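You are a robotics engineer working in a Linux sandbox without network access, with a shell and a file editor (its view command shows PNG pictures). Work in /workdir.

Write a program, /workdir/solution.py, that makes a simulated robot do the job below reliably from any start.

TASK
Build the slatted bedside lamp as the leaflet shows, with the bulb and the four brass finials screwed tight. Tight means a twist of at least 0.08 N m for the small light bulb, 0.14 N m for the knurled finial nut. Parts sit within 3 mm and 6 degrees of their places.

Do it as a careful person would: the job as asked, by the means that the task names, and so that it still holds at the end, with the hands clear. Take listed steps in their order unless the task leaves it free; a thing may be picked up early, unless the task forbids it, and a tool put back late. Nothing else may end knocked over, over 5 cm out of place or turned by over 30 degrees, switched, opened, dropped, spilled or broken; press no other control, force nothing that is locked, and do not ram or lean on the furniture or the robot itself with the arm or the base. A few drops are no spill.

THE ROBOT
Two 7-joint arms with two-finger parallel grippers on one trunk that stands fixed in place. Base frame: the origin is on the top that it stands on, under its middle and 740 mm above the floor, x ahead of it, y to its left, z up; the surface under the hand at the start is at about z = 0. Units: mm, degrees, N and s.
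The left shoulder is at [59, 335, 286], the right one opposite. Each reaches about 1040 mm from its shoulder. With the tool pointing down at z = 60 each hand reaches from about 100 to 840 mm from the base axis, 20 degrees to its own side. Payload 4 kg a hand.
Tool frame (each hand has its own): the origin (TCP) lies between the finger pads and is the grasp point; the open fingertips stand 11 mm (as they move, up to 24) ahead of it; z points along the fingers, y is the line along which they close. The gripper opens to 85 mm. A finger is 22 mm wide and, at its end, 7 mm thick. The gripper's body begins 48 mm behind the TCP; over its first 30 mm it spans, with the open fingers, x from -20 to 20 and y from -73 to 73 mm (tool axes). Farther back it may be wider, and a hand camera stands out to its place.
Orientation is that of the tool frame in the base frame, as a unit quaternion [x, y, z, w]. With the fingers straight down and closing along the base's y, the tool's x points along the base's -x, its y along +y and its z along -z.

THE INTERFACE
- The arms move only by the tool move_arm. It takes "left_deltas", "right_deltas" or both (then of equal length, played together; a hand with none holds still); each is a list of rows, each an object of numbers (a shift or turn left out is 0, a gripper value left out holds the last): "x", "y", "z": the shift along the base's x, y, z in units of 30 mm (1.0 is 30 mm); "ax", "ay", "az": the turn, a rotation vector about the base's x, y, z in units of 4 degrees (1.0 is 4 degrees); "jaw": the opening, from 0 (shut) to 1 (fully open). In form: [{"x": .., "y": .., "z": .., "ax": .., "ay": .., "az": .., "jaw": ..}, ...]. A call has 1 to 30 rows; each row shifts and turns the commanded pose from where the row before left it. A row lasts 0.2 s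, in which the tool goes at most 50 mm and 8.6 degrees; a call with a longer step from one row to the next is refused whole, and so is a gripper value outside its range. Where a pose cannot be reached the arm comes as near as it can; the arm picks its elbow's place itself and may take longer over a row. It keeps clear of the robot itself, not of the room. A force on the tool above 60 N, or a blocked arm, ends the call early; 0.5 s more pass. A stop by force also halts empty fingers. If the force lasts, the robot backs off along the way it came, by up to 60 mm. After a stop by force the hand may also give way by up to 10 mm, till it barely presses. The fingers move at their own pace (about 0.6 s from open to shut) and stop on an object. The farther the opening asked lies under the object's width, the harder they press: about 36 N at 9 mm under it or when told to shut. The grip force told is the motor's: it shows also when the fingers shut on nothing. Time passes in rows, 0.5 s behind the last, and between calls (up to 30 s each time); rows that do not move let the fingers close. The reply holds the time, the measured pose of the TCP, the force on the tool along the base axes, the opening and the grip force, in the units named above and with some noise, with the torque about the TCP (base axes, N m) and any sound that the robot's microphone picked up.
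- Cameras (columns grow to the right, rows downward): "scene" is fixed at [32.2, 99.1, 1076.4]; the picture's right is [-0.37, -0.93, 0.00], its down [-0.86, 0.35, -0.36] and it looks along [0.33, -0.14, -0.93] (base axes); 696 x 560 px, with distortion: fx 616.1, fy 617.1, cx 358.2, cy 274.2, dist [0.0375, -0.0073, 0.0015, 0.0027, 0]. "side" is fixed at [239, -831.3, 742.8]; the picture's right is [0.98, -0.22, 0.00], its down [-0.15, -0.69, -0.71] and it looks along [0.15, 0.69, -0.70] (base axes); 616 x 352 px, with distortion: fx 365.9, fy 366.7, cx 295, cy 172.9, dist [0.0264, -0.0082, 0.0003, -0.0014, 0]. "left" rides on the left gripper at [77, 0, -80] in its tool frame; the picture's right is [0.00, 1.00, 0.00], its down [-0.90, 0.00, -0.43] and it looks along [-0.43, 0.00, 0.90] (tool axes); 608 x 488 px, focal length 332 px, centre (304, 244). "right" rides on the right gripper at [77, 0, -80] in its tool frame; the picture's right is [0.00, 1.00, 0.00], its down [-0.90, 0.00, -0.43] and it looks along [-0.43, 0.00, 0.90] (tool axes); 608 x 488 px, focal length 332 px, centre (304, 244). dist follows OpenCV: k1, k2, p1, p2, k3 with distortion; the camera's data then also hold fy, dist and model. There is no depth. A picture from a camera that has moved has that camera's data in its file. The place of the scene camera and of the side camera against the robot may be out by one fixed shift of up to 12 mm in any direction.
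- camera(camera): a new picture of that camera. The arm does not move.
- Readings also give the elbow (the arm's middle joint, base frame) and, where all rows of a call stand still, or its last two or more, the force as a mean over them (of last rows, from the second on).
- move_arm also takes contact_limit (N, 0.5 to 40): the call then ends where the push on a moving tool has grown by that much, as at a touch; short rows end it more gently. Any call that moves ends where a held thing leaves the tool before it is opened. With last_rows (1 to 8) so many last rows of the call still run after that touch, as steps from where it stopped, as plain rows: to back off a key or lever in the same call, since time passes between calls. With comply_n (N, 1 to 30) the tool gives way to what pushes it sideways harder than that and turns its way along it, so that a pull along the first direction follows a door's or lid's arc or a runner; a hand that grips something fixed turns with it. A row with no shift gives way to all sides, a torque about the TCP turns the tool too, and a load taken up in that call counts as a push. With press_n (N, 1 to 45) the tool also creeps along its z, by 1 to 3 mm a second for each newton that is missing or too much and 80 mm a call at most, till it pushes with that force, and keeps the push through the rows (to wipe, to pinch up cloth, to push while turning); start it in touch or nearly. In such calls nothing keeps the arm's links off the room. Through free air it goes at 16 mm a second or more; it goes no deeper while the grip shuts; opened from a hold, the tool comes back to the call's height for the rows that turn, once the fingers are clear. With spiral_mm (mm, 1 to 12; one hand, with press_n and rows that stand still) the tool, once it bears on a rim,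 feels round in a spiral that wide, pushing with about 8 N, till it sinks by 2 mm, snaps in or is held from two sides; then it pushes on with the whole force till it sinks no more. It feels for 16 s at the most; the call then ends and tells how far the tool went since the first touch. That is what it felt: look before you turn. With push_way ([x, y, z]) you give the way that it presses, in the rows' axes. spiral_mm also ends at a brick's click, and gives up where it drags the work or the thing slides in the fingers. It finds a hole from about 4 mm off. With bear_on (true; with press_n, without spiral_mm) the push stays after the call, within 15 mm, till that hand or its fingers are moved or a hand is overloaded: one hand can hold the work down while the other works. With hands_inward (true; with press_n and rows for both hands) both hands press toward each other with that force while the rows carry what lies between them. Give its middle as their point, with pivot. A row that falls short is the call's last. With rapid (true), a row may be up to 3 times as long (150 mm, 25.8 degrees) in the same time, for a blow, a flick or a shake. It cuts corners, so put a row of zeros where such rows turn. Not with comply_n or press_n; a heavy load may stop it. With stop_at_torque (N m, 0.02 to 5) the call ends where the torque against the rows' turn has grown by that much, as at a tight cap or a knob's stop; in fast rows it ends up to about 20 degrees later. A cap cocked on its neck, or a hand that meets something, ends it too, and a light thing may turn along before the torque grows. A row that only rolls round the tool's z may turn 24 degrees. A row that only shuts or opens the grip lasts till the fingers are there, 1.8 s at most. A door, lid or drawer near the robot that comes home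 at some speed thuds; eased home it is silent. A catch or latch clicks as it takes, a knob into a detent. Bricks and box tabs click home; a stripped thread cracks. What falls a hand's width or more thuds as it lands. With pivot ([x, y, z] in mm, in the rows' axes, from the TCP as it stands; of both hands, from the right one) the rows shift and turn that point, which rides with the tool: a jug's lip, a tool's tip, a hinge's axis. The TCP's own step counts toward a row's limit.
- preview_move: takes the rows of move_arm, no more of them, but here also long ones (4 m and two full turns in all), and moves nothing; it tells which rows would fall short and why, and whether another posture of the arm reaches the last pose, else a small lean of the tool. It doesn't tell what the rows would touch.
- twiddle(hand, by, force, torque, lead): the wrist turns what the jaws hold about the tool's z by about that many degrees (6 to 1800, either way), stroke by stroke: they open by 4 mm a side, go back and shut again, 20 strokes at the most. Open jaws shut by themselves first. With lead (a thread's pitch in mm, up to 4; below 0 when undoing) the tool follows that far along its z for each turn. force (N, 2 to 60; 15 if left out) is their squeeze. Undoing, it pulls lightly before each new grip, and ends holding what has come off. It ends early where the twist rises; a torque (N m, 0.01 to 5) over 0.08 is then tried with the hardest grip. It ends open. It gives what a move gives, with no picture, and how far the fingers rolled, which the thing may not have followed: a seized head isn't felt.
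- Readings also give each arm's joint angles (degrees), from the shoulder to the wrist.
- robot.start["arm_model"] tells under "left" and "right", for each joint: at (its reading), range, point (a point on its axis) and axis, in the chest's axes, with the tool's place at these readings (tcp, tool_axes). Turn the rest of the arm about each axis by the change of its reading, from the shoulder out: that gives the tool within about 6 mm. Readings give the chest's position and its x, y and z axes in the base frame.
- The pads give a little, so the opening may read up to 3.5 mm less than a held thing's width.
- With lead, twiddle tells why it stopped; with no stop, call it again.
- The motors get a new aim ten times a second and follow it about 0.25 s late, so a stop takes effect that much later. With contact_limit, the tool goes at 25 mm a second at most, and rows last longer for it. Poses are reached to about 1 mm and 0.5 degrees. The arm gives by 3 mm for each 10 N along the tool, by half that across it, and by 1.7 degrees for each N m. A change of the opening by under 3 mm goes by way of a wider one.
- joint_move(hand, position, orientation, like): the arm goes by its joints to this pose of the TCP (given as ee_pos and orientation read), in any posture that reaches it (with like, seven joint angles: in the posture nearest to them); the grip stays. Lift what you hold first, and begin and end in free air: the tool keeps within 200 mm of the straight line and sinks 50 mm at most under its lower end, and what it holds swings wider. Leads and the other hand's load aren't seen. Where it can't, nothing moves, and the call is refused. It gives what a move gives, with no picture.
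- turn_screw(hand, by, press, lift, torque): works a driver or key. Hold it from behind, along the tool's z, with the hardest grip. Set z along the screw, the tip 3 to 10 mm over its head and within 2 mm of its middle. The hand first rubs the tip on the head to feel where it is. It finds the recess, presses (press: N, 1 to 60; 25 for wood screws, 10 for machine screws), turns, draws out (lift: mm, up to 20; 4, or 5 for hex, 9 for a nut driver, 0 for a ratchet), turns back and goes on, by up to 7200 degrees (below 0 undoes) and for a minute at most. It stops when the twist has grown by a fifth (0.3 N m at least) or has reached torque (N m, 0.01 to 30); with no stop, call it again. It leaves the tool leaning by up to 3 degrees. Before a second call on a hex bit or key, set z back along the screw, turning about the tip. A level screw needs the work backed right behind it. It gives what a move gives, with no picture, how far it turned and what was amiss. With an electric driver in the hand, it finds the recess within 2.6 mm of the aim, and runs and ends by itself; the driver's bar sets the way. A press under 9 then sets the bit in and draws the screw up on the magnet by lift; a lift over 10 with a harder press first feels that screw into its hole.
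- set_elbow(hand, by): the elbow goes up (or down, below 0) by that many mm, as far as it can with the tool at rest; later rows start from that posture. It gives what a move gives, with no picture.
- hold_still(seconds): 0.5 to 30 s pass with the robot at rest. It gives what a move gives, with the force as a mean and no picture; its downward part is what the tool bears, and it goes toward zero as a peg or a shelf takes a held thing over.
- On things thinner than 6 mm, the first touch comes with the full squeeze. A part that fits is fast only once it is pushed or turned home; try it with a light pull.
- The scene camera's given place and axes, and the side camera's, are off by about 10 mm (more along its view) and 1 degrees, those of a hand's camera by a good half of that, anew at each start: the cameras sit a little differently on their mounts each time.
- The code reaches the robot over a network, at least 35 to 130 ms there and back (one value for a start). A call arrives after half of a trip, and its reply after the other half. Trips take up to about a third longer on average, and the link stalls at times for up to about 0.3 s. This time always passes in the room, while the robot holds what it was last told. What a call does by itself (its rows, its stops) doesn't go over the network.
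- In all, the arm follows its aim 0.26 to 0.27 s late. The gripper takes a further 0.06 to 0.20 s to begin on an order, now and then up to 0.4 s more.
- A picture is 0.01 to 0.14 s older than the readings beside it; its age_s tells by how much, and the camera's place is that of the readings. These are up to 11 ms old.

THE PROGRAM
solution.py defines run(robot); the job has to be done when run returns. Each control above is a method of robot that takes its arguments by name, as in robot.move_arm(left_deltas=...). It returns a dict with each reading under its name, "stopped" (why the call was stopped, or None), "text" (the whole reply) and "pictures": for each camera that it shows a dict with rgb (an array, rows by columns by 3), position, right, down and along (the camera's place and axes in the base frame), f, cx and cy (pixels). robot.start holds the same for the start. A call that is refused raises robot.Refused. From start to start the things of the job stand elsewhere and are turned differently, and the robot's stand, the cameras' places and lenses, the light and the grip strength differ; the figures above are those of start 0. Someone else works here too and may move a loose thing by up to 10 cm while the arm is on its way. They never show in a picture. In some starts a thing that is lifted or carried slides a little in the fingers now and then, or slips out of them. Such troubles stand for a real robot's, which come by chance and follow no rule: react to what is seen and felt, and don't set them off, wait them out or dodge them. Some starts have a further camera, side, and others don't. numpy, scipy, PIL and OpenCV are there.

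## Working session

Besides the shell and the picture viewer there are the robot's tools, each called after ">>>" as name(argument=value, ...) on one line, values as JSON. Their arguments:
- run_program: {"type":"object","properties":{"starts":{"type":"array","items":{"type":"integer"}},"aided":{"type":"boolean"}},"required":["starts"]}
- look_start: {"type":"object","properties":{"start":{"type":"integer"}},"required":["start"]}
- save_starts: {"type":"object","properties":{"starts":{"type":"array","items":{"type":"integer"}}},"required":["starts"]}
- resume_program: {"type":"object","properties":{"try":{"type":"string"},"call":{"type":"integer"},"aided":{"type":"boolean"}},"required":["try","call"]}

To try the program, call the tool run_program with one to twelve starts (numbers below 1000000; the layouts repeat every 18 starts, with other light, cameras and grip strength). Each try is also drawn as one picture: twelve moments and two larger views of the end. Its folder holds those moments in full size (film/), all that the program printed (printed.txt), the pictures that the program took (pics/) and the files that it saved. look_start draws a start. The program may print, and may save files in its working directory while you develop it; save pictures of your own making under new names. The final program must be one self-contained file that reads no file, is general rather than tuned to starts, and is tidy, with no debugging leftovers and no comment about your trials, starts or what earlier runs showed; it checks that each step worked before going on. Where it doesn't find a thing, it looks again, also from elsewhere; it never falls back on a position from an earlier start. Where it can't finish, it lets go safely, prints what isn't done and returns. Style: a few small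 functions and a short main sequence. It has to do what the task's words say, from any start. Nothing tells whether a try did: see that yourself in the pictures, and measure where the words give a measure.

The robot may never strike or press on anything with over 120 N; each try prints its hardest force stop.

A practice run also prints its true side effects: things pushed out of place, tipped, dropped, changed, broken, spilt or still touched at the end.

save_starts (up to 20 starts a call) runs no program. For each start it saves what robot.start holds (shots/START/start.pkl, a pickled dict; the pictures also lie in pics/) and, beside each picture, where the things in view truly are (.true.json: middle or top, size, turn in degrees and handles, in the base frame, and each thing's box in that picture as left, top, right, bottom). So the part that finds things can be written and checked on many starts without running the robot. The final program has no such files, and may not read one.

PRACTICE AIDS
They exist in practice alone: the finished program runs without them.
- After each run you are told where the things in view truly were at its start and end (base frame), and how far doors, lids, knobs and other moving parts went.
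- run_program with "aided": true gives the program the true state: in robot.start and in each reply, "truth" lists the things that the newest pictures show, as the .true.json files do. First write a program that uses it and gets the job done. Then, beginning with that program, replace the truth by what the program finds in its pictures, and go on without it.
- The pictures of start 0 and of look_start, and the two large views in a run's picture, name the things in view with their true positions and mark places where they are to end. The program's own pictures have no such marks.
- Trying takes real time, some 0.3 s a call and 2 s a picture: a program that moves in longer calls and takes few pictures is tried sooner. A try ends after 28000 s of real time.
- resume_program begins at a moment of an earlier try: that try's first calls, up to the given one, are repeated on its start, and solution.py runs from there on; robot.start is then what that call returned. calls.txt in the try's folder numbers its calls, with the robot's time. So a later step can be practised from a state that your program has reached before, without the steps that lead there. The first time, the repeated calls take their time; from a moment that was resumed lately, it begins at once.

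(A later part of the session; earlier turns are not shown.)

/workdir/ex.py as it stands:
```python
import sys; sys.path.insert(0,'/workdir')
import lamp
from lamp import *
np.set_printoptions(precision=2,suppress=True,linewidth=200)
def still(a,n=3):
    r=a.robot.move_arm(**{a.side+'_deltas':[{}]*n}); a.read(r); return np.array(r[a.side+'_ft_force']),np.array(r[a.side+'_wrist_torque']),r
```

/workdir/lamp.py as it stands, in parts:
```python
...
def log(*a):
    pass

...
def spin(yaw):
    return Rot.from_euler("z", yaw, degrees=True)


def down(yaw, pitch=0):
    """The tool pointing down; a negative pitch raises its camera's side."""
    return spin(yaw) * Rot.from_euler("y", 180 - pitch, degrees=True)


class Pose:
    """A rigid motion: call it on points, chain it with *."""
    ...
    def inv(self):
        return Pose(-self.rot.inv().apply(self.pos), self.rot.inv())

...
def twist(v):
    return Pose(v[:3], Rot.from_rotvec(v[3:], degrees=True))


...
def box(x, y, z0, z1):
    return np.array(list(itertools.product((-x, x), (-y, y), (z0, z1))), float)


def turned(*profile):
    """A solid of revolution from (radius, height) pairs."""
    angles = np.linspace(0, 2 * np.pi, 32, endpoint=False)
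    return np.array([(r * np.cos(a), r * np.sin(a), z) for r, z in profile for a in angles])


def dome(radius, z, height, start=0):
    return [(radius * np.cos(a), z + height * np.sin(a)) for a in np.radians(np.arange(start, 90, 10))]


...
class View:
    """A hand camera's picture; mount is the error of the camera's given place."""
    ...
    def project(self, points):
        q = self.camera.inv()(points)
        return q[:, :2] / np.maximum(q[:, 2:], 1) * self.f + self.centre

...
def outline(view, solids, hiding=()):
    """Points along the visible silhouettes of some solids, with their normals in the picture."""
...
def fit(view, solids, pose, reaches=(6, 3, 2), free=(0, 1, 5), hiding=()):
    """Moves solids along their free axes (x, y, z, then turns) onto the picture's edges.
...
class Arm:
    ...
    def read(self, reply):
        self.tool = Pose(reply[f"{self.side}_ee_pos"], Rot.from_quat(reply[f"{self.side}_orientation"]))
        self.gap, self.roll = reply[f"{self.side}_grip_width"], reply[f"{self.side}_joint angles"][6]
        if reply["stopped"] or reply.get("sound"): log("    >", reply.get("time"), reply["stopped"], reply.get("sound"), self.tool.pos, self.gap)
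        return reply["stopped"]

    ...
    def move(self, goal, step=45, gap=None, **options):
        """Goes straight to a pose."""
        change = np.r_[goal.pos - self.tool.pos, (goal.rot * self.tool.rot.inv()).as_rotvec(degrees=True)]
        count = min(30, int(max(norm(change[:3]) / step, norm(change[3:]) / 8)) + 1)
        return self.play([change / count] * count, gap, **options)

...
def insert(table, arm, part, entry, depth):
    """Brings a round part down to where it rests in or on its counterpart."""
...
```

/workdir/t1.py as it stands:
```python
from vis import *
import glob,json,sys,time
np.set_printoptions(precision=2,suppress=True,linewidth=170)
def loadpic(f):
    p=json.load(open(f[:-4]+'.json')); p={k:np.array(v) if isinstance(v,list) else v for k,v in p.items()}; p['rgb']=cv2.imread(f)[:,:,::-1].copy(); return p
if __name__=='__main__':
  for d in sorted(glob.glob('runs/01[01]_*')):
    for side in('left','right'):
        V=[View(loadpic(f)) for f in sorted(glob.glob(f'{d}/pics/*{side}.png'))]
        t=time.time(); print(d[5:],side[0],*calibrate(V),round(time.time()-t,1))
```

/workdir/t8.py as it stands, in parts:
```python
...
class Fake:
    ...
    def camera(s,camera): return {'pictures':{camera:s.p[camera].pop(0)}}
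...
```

>>> resume_program(try="019_start15", call=36)

```text
start 15: the program ran to its end; ended at 106 s after 24 calls; force stops 0; side effects: none; picture: runs/024_start15/film.png
truly, at the start (base frame, mm): lamp base middle [352.0, -87.0, 75.0], turned 4.0 degrees; frosted sleeve middle [413.0, -378.0, 52.0], turned -59.0 degrees; walnut slat middle [395.0, 195.0, 11.0], turned 176.0 degrees; walnut slat middle [423.0, 360.0, 11.0], turned -169.0 degrees; maple slat middle [575.0, -345.0, 11.0], turned -159.0 degrees; maple slat middle [272.0, -290.0, 11.0], turned -162.0 degrees; walnut slat middle [269.0, 290.0, 11.0], turned -166.0 degrees; walnut slat middle [535.0, -78.0, 11.0], turned 175.0 degrees; maple slat middle [177.0, -27.0, 11.0], turned 81.0 degrees; maple slat middle [193.0, -411.0, 11.0], turned 2.0 degrees; walnut slat middle [348.0, 146.0, 11.0], turned 7.0 degrees; walnut slat middle [319.0, 66.0, 11.0], turned -17.0 degrees; small light bulb middle [570.0, -236.0, 39.0], turned 91.0 degrees; knurled finial nut middle [520.0, 238.0, 11.0], turned 72.0 degrees; knurled finial nut middle [190.0, 230.0, 11.0], turned 89.0 degrees; knurled finial nut middle [520.0, 65.0, 11.0], turned -148.0 degrees
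truly, at the end (base frame, mm): lamp base middle [352.0, -87.0, 75.0], turned 4.0 degrees; frosted sleeve middle [413.0, -378.0, 52.0], turned -59.0 degrees; walnut slat middle [395.0, 195.0, 11.0], turned 176.0 degrees; walnut slat middle [423.0, 360.0, 11.0], turned -169.0 degrees; maple slat middle [575.0, -345.0, 11.0], turned -159.0 degrees; maple slat middle [272.0, -290.0, 11.0], turned -162.0 degrees; walnut slat middle [269.0, 290.0, 11.0], turned -166.0 degrees; walnut slat middle [535.0, -78.0, 11.0], turned 175.0 degrees; maple slat middle [177.0, -27.0, 11.0], turned 81.0 degrees; maple slat middle [193.0, -411.0, 11.0], turned 2.0 degrees; walnut slat middle [348.0, 146.0, 11.0], turned 7.0 degrees; walnut slat middle [319.0, 66.0, 11.0], turned -17.0 degrees; small light bulb middle [570.0, -236.0, 39.0], turned 91.0 degrees; knurled finial nut middle [520.0, 238.0, 11.0], turned 72.0 degrees; knurled finial nut middle [190.0, 230.0, 11.0], turned 89.0 degrees; knurled finial nut middle [520.0, 65.0, 11.0], turned -148.0 degrees
start [ 571.2 -235.6  278.9] [-0.01  0.11 -0.02]
hover [ 568.8 -240.1  157.6] [ 0.11  0.01 -0.13]
45 [ 568.1 -236.    97.7] [ 0.12 -0.1   0.44]
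30 [ 570.1 -236.9   80.4] [-0.26  0.32 -0.02]
grasp [ 572.5 -232.9   51.3] [ 0.13 -0.22 -0.02]
still [ 572.4 -232.8   51.6] [ 0.13 -0.22 -0.02]
still [ 572.4 -232.8   51.6] [ 0.13 -0.22 -0.02]
still [ 572.4 -232.8   51.5] [ 0.13 -0.22 -0.02]
still [ 572.4 -232.8   51.6] [ 0.13 -0.22 -0.02]
hover [ 568.3 -233.1  151. ] [-0.21 -0.25 -0.02]
still [ 568.8 -233.4  151.2] [-0.22 -0.13 -0.02]
still [ 568.7 -233.4  151.1] [-0.22 -0.13 -0.02]
still [ 568.7 -233.4  151.1] [-0.22 -0.13 -0.02]
45 [ 572.  -238.9   97.3] [-0.1  -0.12 -0.02]
still [ 571.6 -239.3   96.9] [ 0.12 -0.1  -0.02]
still [ 571.6 -239.3   96.9] [ 0.12 -0.1  -0.02]
still [ 571.6 -239.3   96.8] [ 0.12 -0.1  -0.02]
30 [ 570.1 -236.6   84.1] [ 0.11  0.01 -0.02]
still [ 570.6 -236.1   83.3] [ 0.1   0.12 -0.02]
still [ 570.6 -236.1   83.4] [ 0.1   0.12 -0.02]
still [ 570.6 -236.1   83.4] [ 0.1   0.12 -0.02]
grasp [ 568.6 -238.    51.1] [ 0.09  0.24 -0.02]
still [ 568.9 -238.    51.7] [ 0.1   0.12 -0.02]
still [ 568.9 -238.    51.7] [ 0.1   0.12 -0.02]
still [ 568.9 -238.    51.6] [ 0.1   0.12 -0.02]
```

```bash
cd /workdir && grep ^mount runs/019_start13/log.txt | head -2; cat > t11.py <<'E'
import re,json
from lamp import *
from t1 import loadpic
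np.set_printoptions(precision=2,suppress=True)
m=[l for l in open('runs/019_start13/log.txt') if l.startswith('mount')][1]
m=np.array([float(x) for x in re.findall(r'-?\d+\.\d*',m)[:6]])
p=loadpic('runs/020_start13/pics/066_right.png'); v=View(p,m)
tool=Pose([359.1,-43.5,112.],Rot.from_rotvec([-163.63,-74.44,-0.18],degrees=True))
c=Pose(tool([0,0,-3]),spin(tool.yaw))
pose=c*twist([0,0,0,9*float(sys.argv[1]) if (sys:=__import__('sys')) else 0,0,0])*Pose([0,0,-55.5])
S=[turned(*dome(22.5, 55.5, 22.5, -80),(7.5,22)), turned((4, 0), (7, 4), (7, 20))]
fing=[tool(box(12, 15, -50, 24) + [0, s * (42.3 / 2 + 14), 0]) for s in (-1, 1)]
for it in range(2):
    q,s=fit(v,S,pose,(8,4,2),(0,1,3,4),[pose.inv()(f) for f in fing]); pose=q
print(q.pos,q.rot.as_rotvec(degrees=True),(c.inv()*q).rot.as_rotvec(degrees=True),s,q([0,0,39]))
im=cv2.resize(p['rgb'][250:488,220:440,::-1],None,fx=3.5,fy=3.5,interpolation=cv2.INTER_CUBIC)
pts,_=outline(v,[q(x) for x in S],fing)
for u in v.project(pts): cv2.circle(im,tuple(int(x) for x in (u-[220,250]+0.5)*3.5),1,(0,0,255),-1)
cv2.imwrite('v/a.png',im)
E
python t11.py 1; python t11.py -1
```

```text
mount [  3.16  -0.01 -16.76  -0.28   0.46   0.35] 126 0.11
mount [-4.92 -4.53 12.03 -0.14  0.32  0.75] 132 0.14
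[364.75 -47.08  59.9 ] [   6.9    -4.67 -130.64] [5.66 3.47 0.26] 0.3409090909090909 [360.31 -46.34  98.64]
[352.95 -38.8   60.02] [  -4.04   10.04 -130.81] [-8.61  0.38 -0.03] 0.5730337078651685 [357.18 -42.83  98.58]
```

View /workdir/v/a.png

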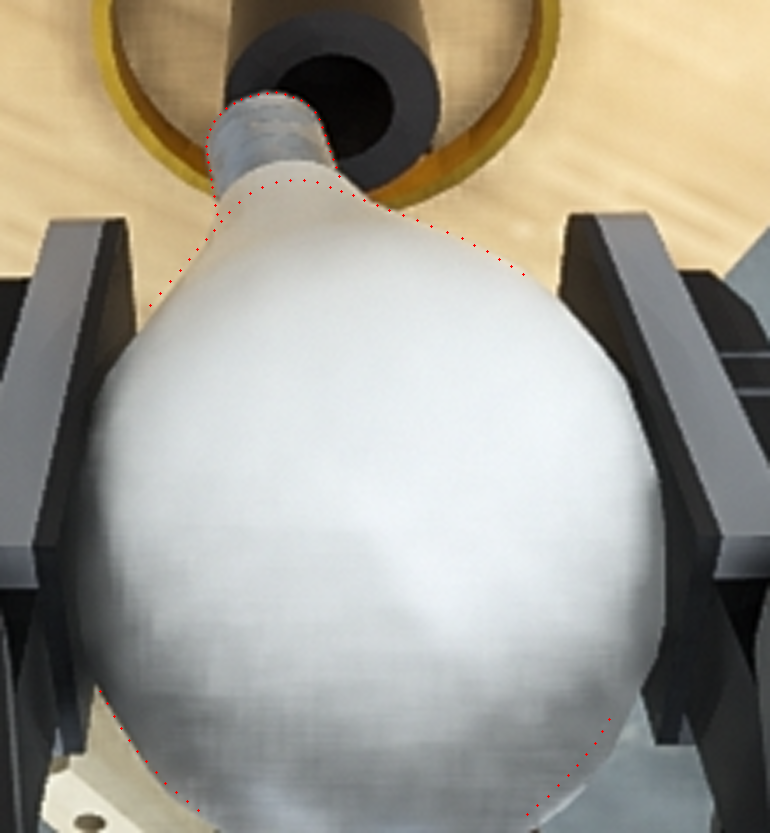

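```bash
cd /workdir && cat > solution.py <<'E'
import sys; sys.path.insert(0,'/workdir')
from ex import *
def run(robot):
    a=Arm(robot,'right'); b=Arm(robot,'left')
    a.move(Pose([359,-43.5,330],down(-180)))
    still(a)
    print(a.tool.pos,a.tool.rot.as_quat())
    c=a.tool([0,0,15])
    # left camera looks horizontally along -y
    R=down(-90,64.5)
    cam=c+[0,130,0]
    goal=Pose(cam,R)*Pose([-77,0,80])
    r=robot.joint_move(hand='left',position=goal.pos.tolist(),orientation=goal.rot.as_quat().tolist()); b.read(r); still(b)
    print(b.tool.pos)
    r=robot.camera(camera='left'); print([t for t in r['truth'] if 'bulb' in t['name']])
E
python - <<'E'
from lamp import *
for y in (-90,90):
  for p in (64.5,-64.5): print(y,p,down(y,p).apply([[-0.43,0,0.9],[0,0,1],[1,0,0]]).round(2).tolist())
E
```

```text
-90 64.5 [[0.0, -1.0, 0.0], [0.0, -0.9, -0.43], [-0.0, 0.43, -0.9]]
-90 -64.5 [[-0.0, 0.63, -0.78], [-0.0, 0.9, -0.43], [-0.0, 0.43, 0.9]]
90 64.5 [[0.0, 1.0, 0.0], [0.0, 0.9, -0.43], [-0.0, -0.43, -0.9]]
90 -64.5 [[-0.0, -0.63, -0.78], [-0.0, -0.9, -0.43], [-0.0, -0.43, 0.9]]
```

```bash
cd /workdir && sed -i 's/330\],down(-180)))/330],down(-90)))/; s/\[0,130,0\]/[0,255,0]/' solution.py
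```

```text
(no output)
```

>>> resume_program(try="019_start13", call=44, aided=true)

```text
start 13: the program ran to its end; ended at 101 s after 5 calls; force stops 0; side effects: lamp bulb is still touched; picture: runs/025_start13/film.png
truly, at the start (base frame, mm): lamp base middle [359.0, -43.0, 75.0], turned -71.0 degrees; frosted sleeve middle [562.0, -346.0, 52.0], turned -24.0 degrees; walnut slat middle [428.0, 398.0, 11.0], turned 11.0 degrees; walnut slat middle [402.0, 302.0, 11.0], turned -19.0 degrees; maple slat middle [236.0, -424.0, 11.0], turned -137.0 degrees; maple slat middle [171.0, -223.0, 11.0], turned 81.0 degrees; walnut slat middle [516.0, 134.0, 11.0], turned -109.0 degrees; walnut slat middle [326.0, 236.0, 11.0], turned -173.0 degrees; maple slat middle [575.0, -178.0, 11.0], turned -42.0 degrees; maple slat middle [336.0, -244.0, 11.0], turned -132.0 degrees; walnut slat middle [240.0, 143.0, 11.0], turned -2.0 degrees; walnut slat middle [178.0, -17.0, 11.0], turned 112.0 degrees; small light bulb middle [538.0, -58.0, 39.0], turned -64.0 degrees; knurled finial nut middle [470.0, 236.0, 11.0], turned 168.0 degrees; knurled finial nut middle [219.0, 241.0, 11.0], turned -159.0 degrees; knurled finial nut middle [286.0, 325.0, 11.0], turned -41.0 degrees
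truly, at the end (base frame, mm): lamp base middle [359.0, -43.0, 75.0], turned -71.0 degrees; frosted sleeve middle [562.0, -346.0, 52.0], turned -24.0 degrees; walnut slat middle [428.0, 398.0, 11.0], turned 11.0 degrees; walnut slat middle [402.0, 302.0, 11.0], turned -19.0 degrees; maple slat middle [236.0, -424.0, 11.0], turned -137.0 degrees; maple slat middle [171.0, -223.0, 11.0], turned 81.0 degrees; walnut slat middle [516.0, 134.0, 11.0], turned -109.0 degrees; walnut slat middle [326.0, 236.0, 11.0], turned -173.0 degrees; maple slat middle [575.0, -178.0, 11.0], turned -42.0 degrees; maple slat middle [336.0, -244.0, 11.0], turned -132.0 degrees; walnut slat middle [240.0, 143.0, 11.0], turned -2.0 degrees; walnut slat middle [178.0, -17.0, 11.0], turned 112.0 degrees; small light bulb middle [357.0, -42.0, 317.0], turned 16.0 degrees; knurled finial nut middle [470.0, 236.0, 11.0], turned 168.0 degrees; knurled finial nut middle [219.0, 241.0, 11.0], turned -159.0 degrees; knurled finial nut middle [286.0, 325.0, 11.0], turned -41.0 degrees
[359.6 -42.4 330.2] [ 0.71  0.71 -0.    0.  ]
[359.4 107.5 350.3]
[{'name': 'small light bulb', 'centre': [357.0, -42.0, 317.0], 'size': [45.0, 45.0, 78.0], 'yaw': 16.0, 'tilt': 9, 'foot_top_z': [274.0, 360.0]}]
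```

```bash
cd /workdir && cat > t12.py <<'E'
import re,json,glob
from lamp import *
from t1 import loadpic
np.set_printoptions(precision=2,suppress=True)
m=np.array([3.16,-0.01,-16.76,-0.28,0.46,0.35])
p=loadpic(glob.glob('runs/025_start13/pics/*left.png')[0]); v=View(p,m)
tool=Pose([359.6,-42.4,330.2],down(-90))
pose=Pose(tool([0,0,-3]),spin(tool.yaw))*twist([0,0,0,-9,0,0])*Pose([0,0,-55.5])
S=[turned(*dome(22.5, 55.5, 22.5, -50)), turned((8,18),(9,26),(14,38)), turned((4, 0), (7, 4), (7, 18))]
q,s=fit(v,S,pose,(8,4,2),(0,2,4)); print(s,(pose.inv()*q).pos)
c=v.project(q([[0,0,35]]))[0].astype(int); k=5
im=cv2.resize(p['rgb'][c[1]-75:c[1]+75,c[0]-75:c[0]+75,::-1],None,fx=k,fy=k,interpolation=cv2.INTER_CUBIC)
pts,_=outline(v,[q(x) for x in S])
for u in v.project(pts): cv2.circle(im,tuple(int(x) for x in (u-c+75+0.5)*k),1,(0,0,255),-1)
for z in range(0,81,10):
    u=v.project(q([[0,0,z]]))[0]; cv2.circle(im,tuple(int(x) for x in (u-c+75+0.5)*k),2,(255,0,0),-1)
cv2.imwrite('v/a.png',im)
E
python t12.py
```

```text
0.7128712871287128 [12.01  0.    2.91]
```

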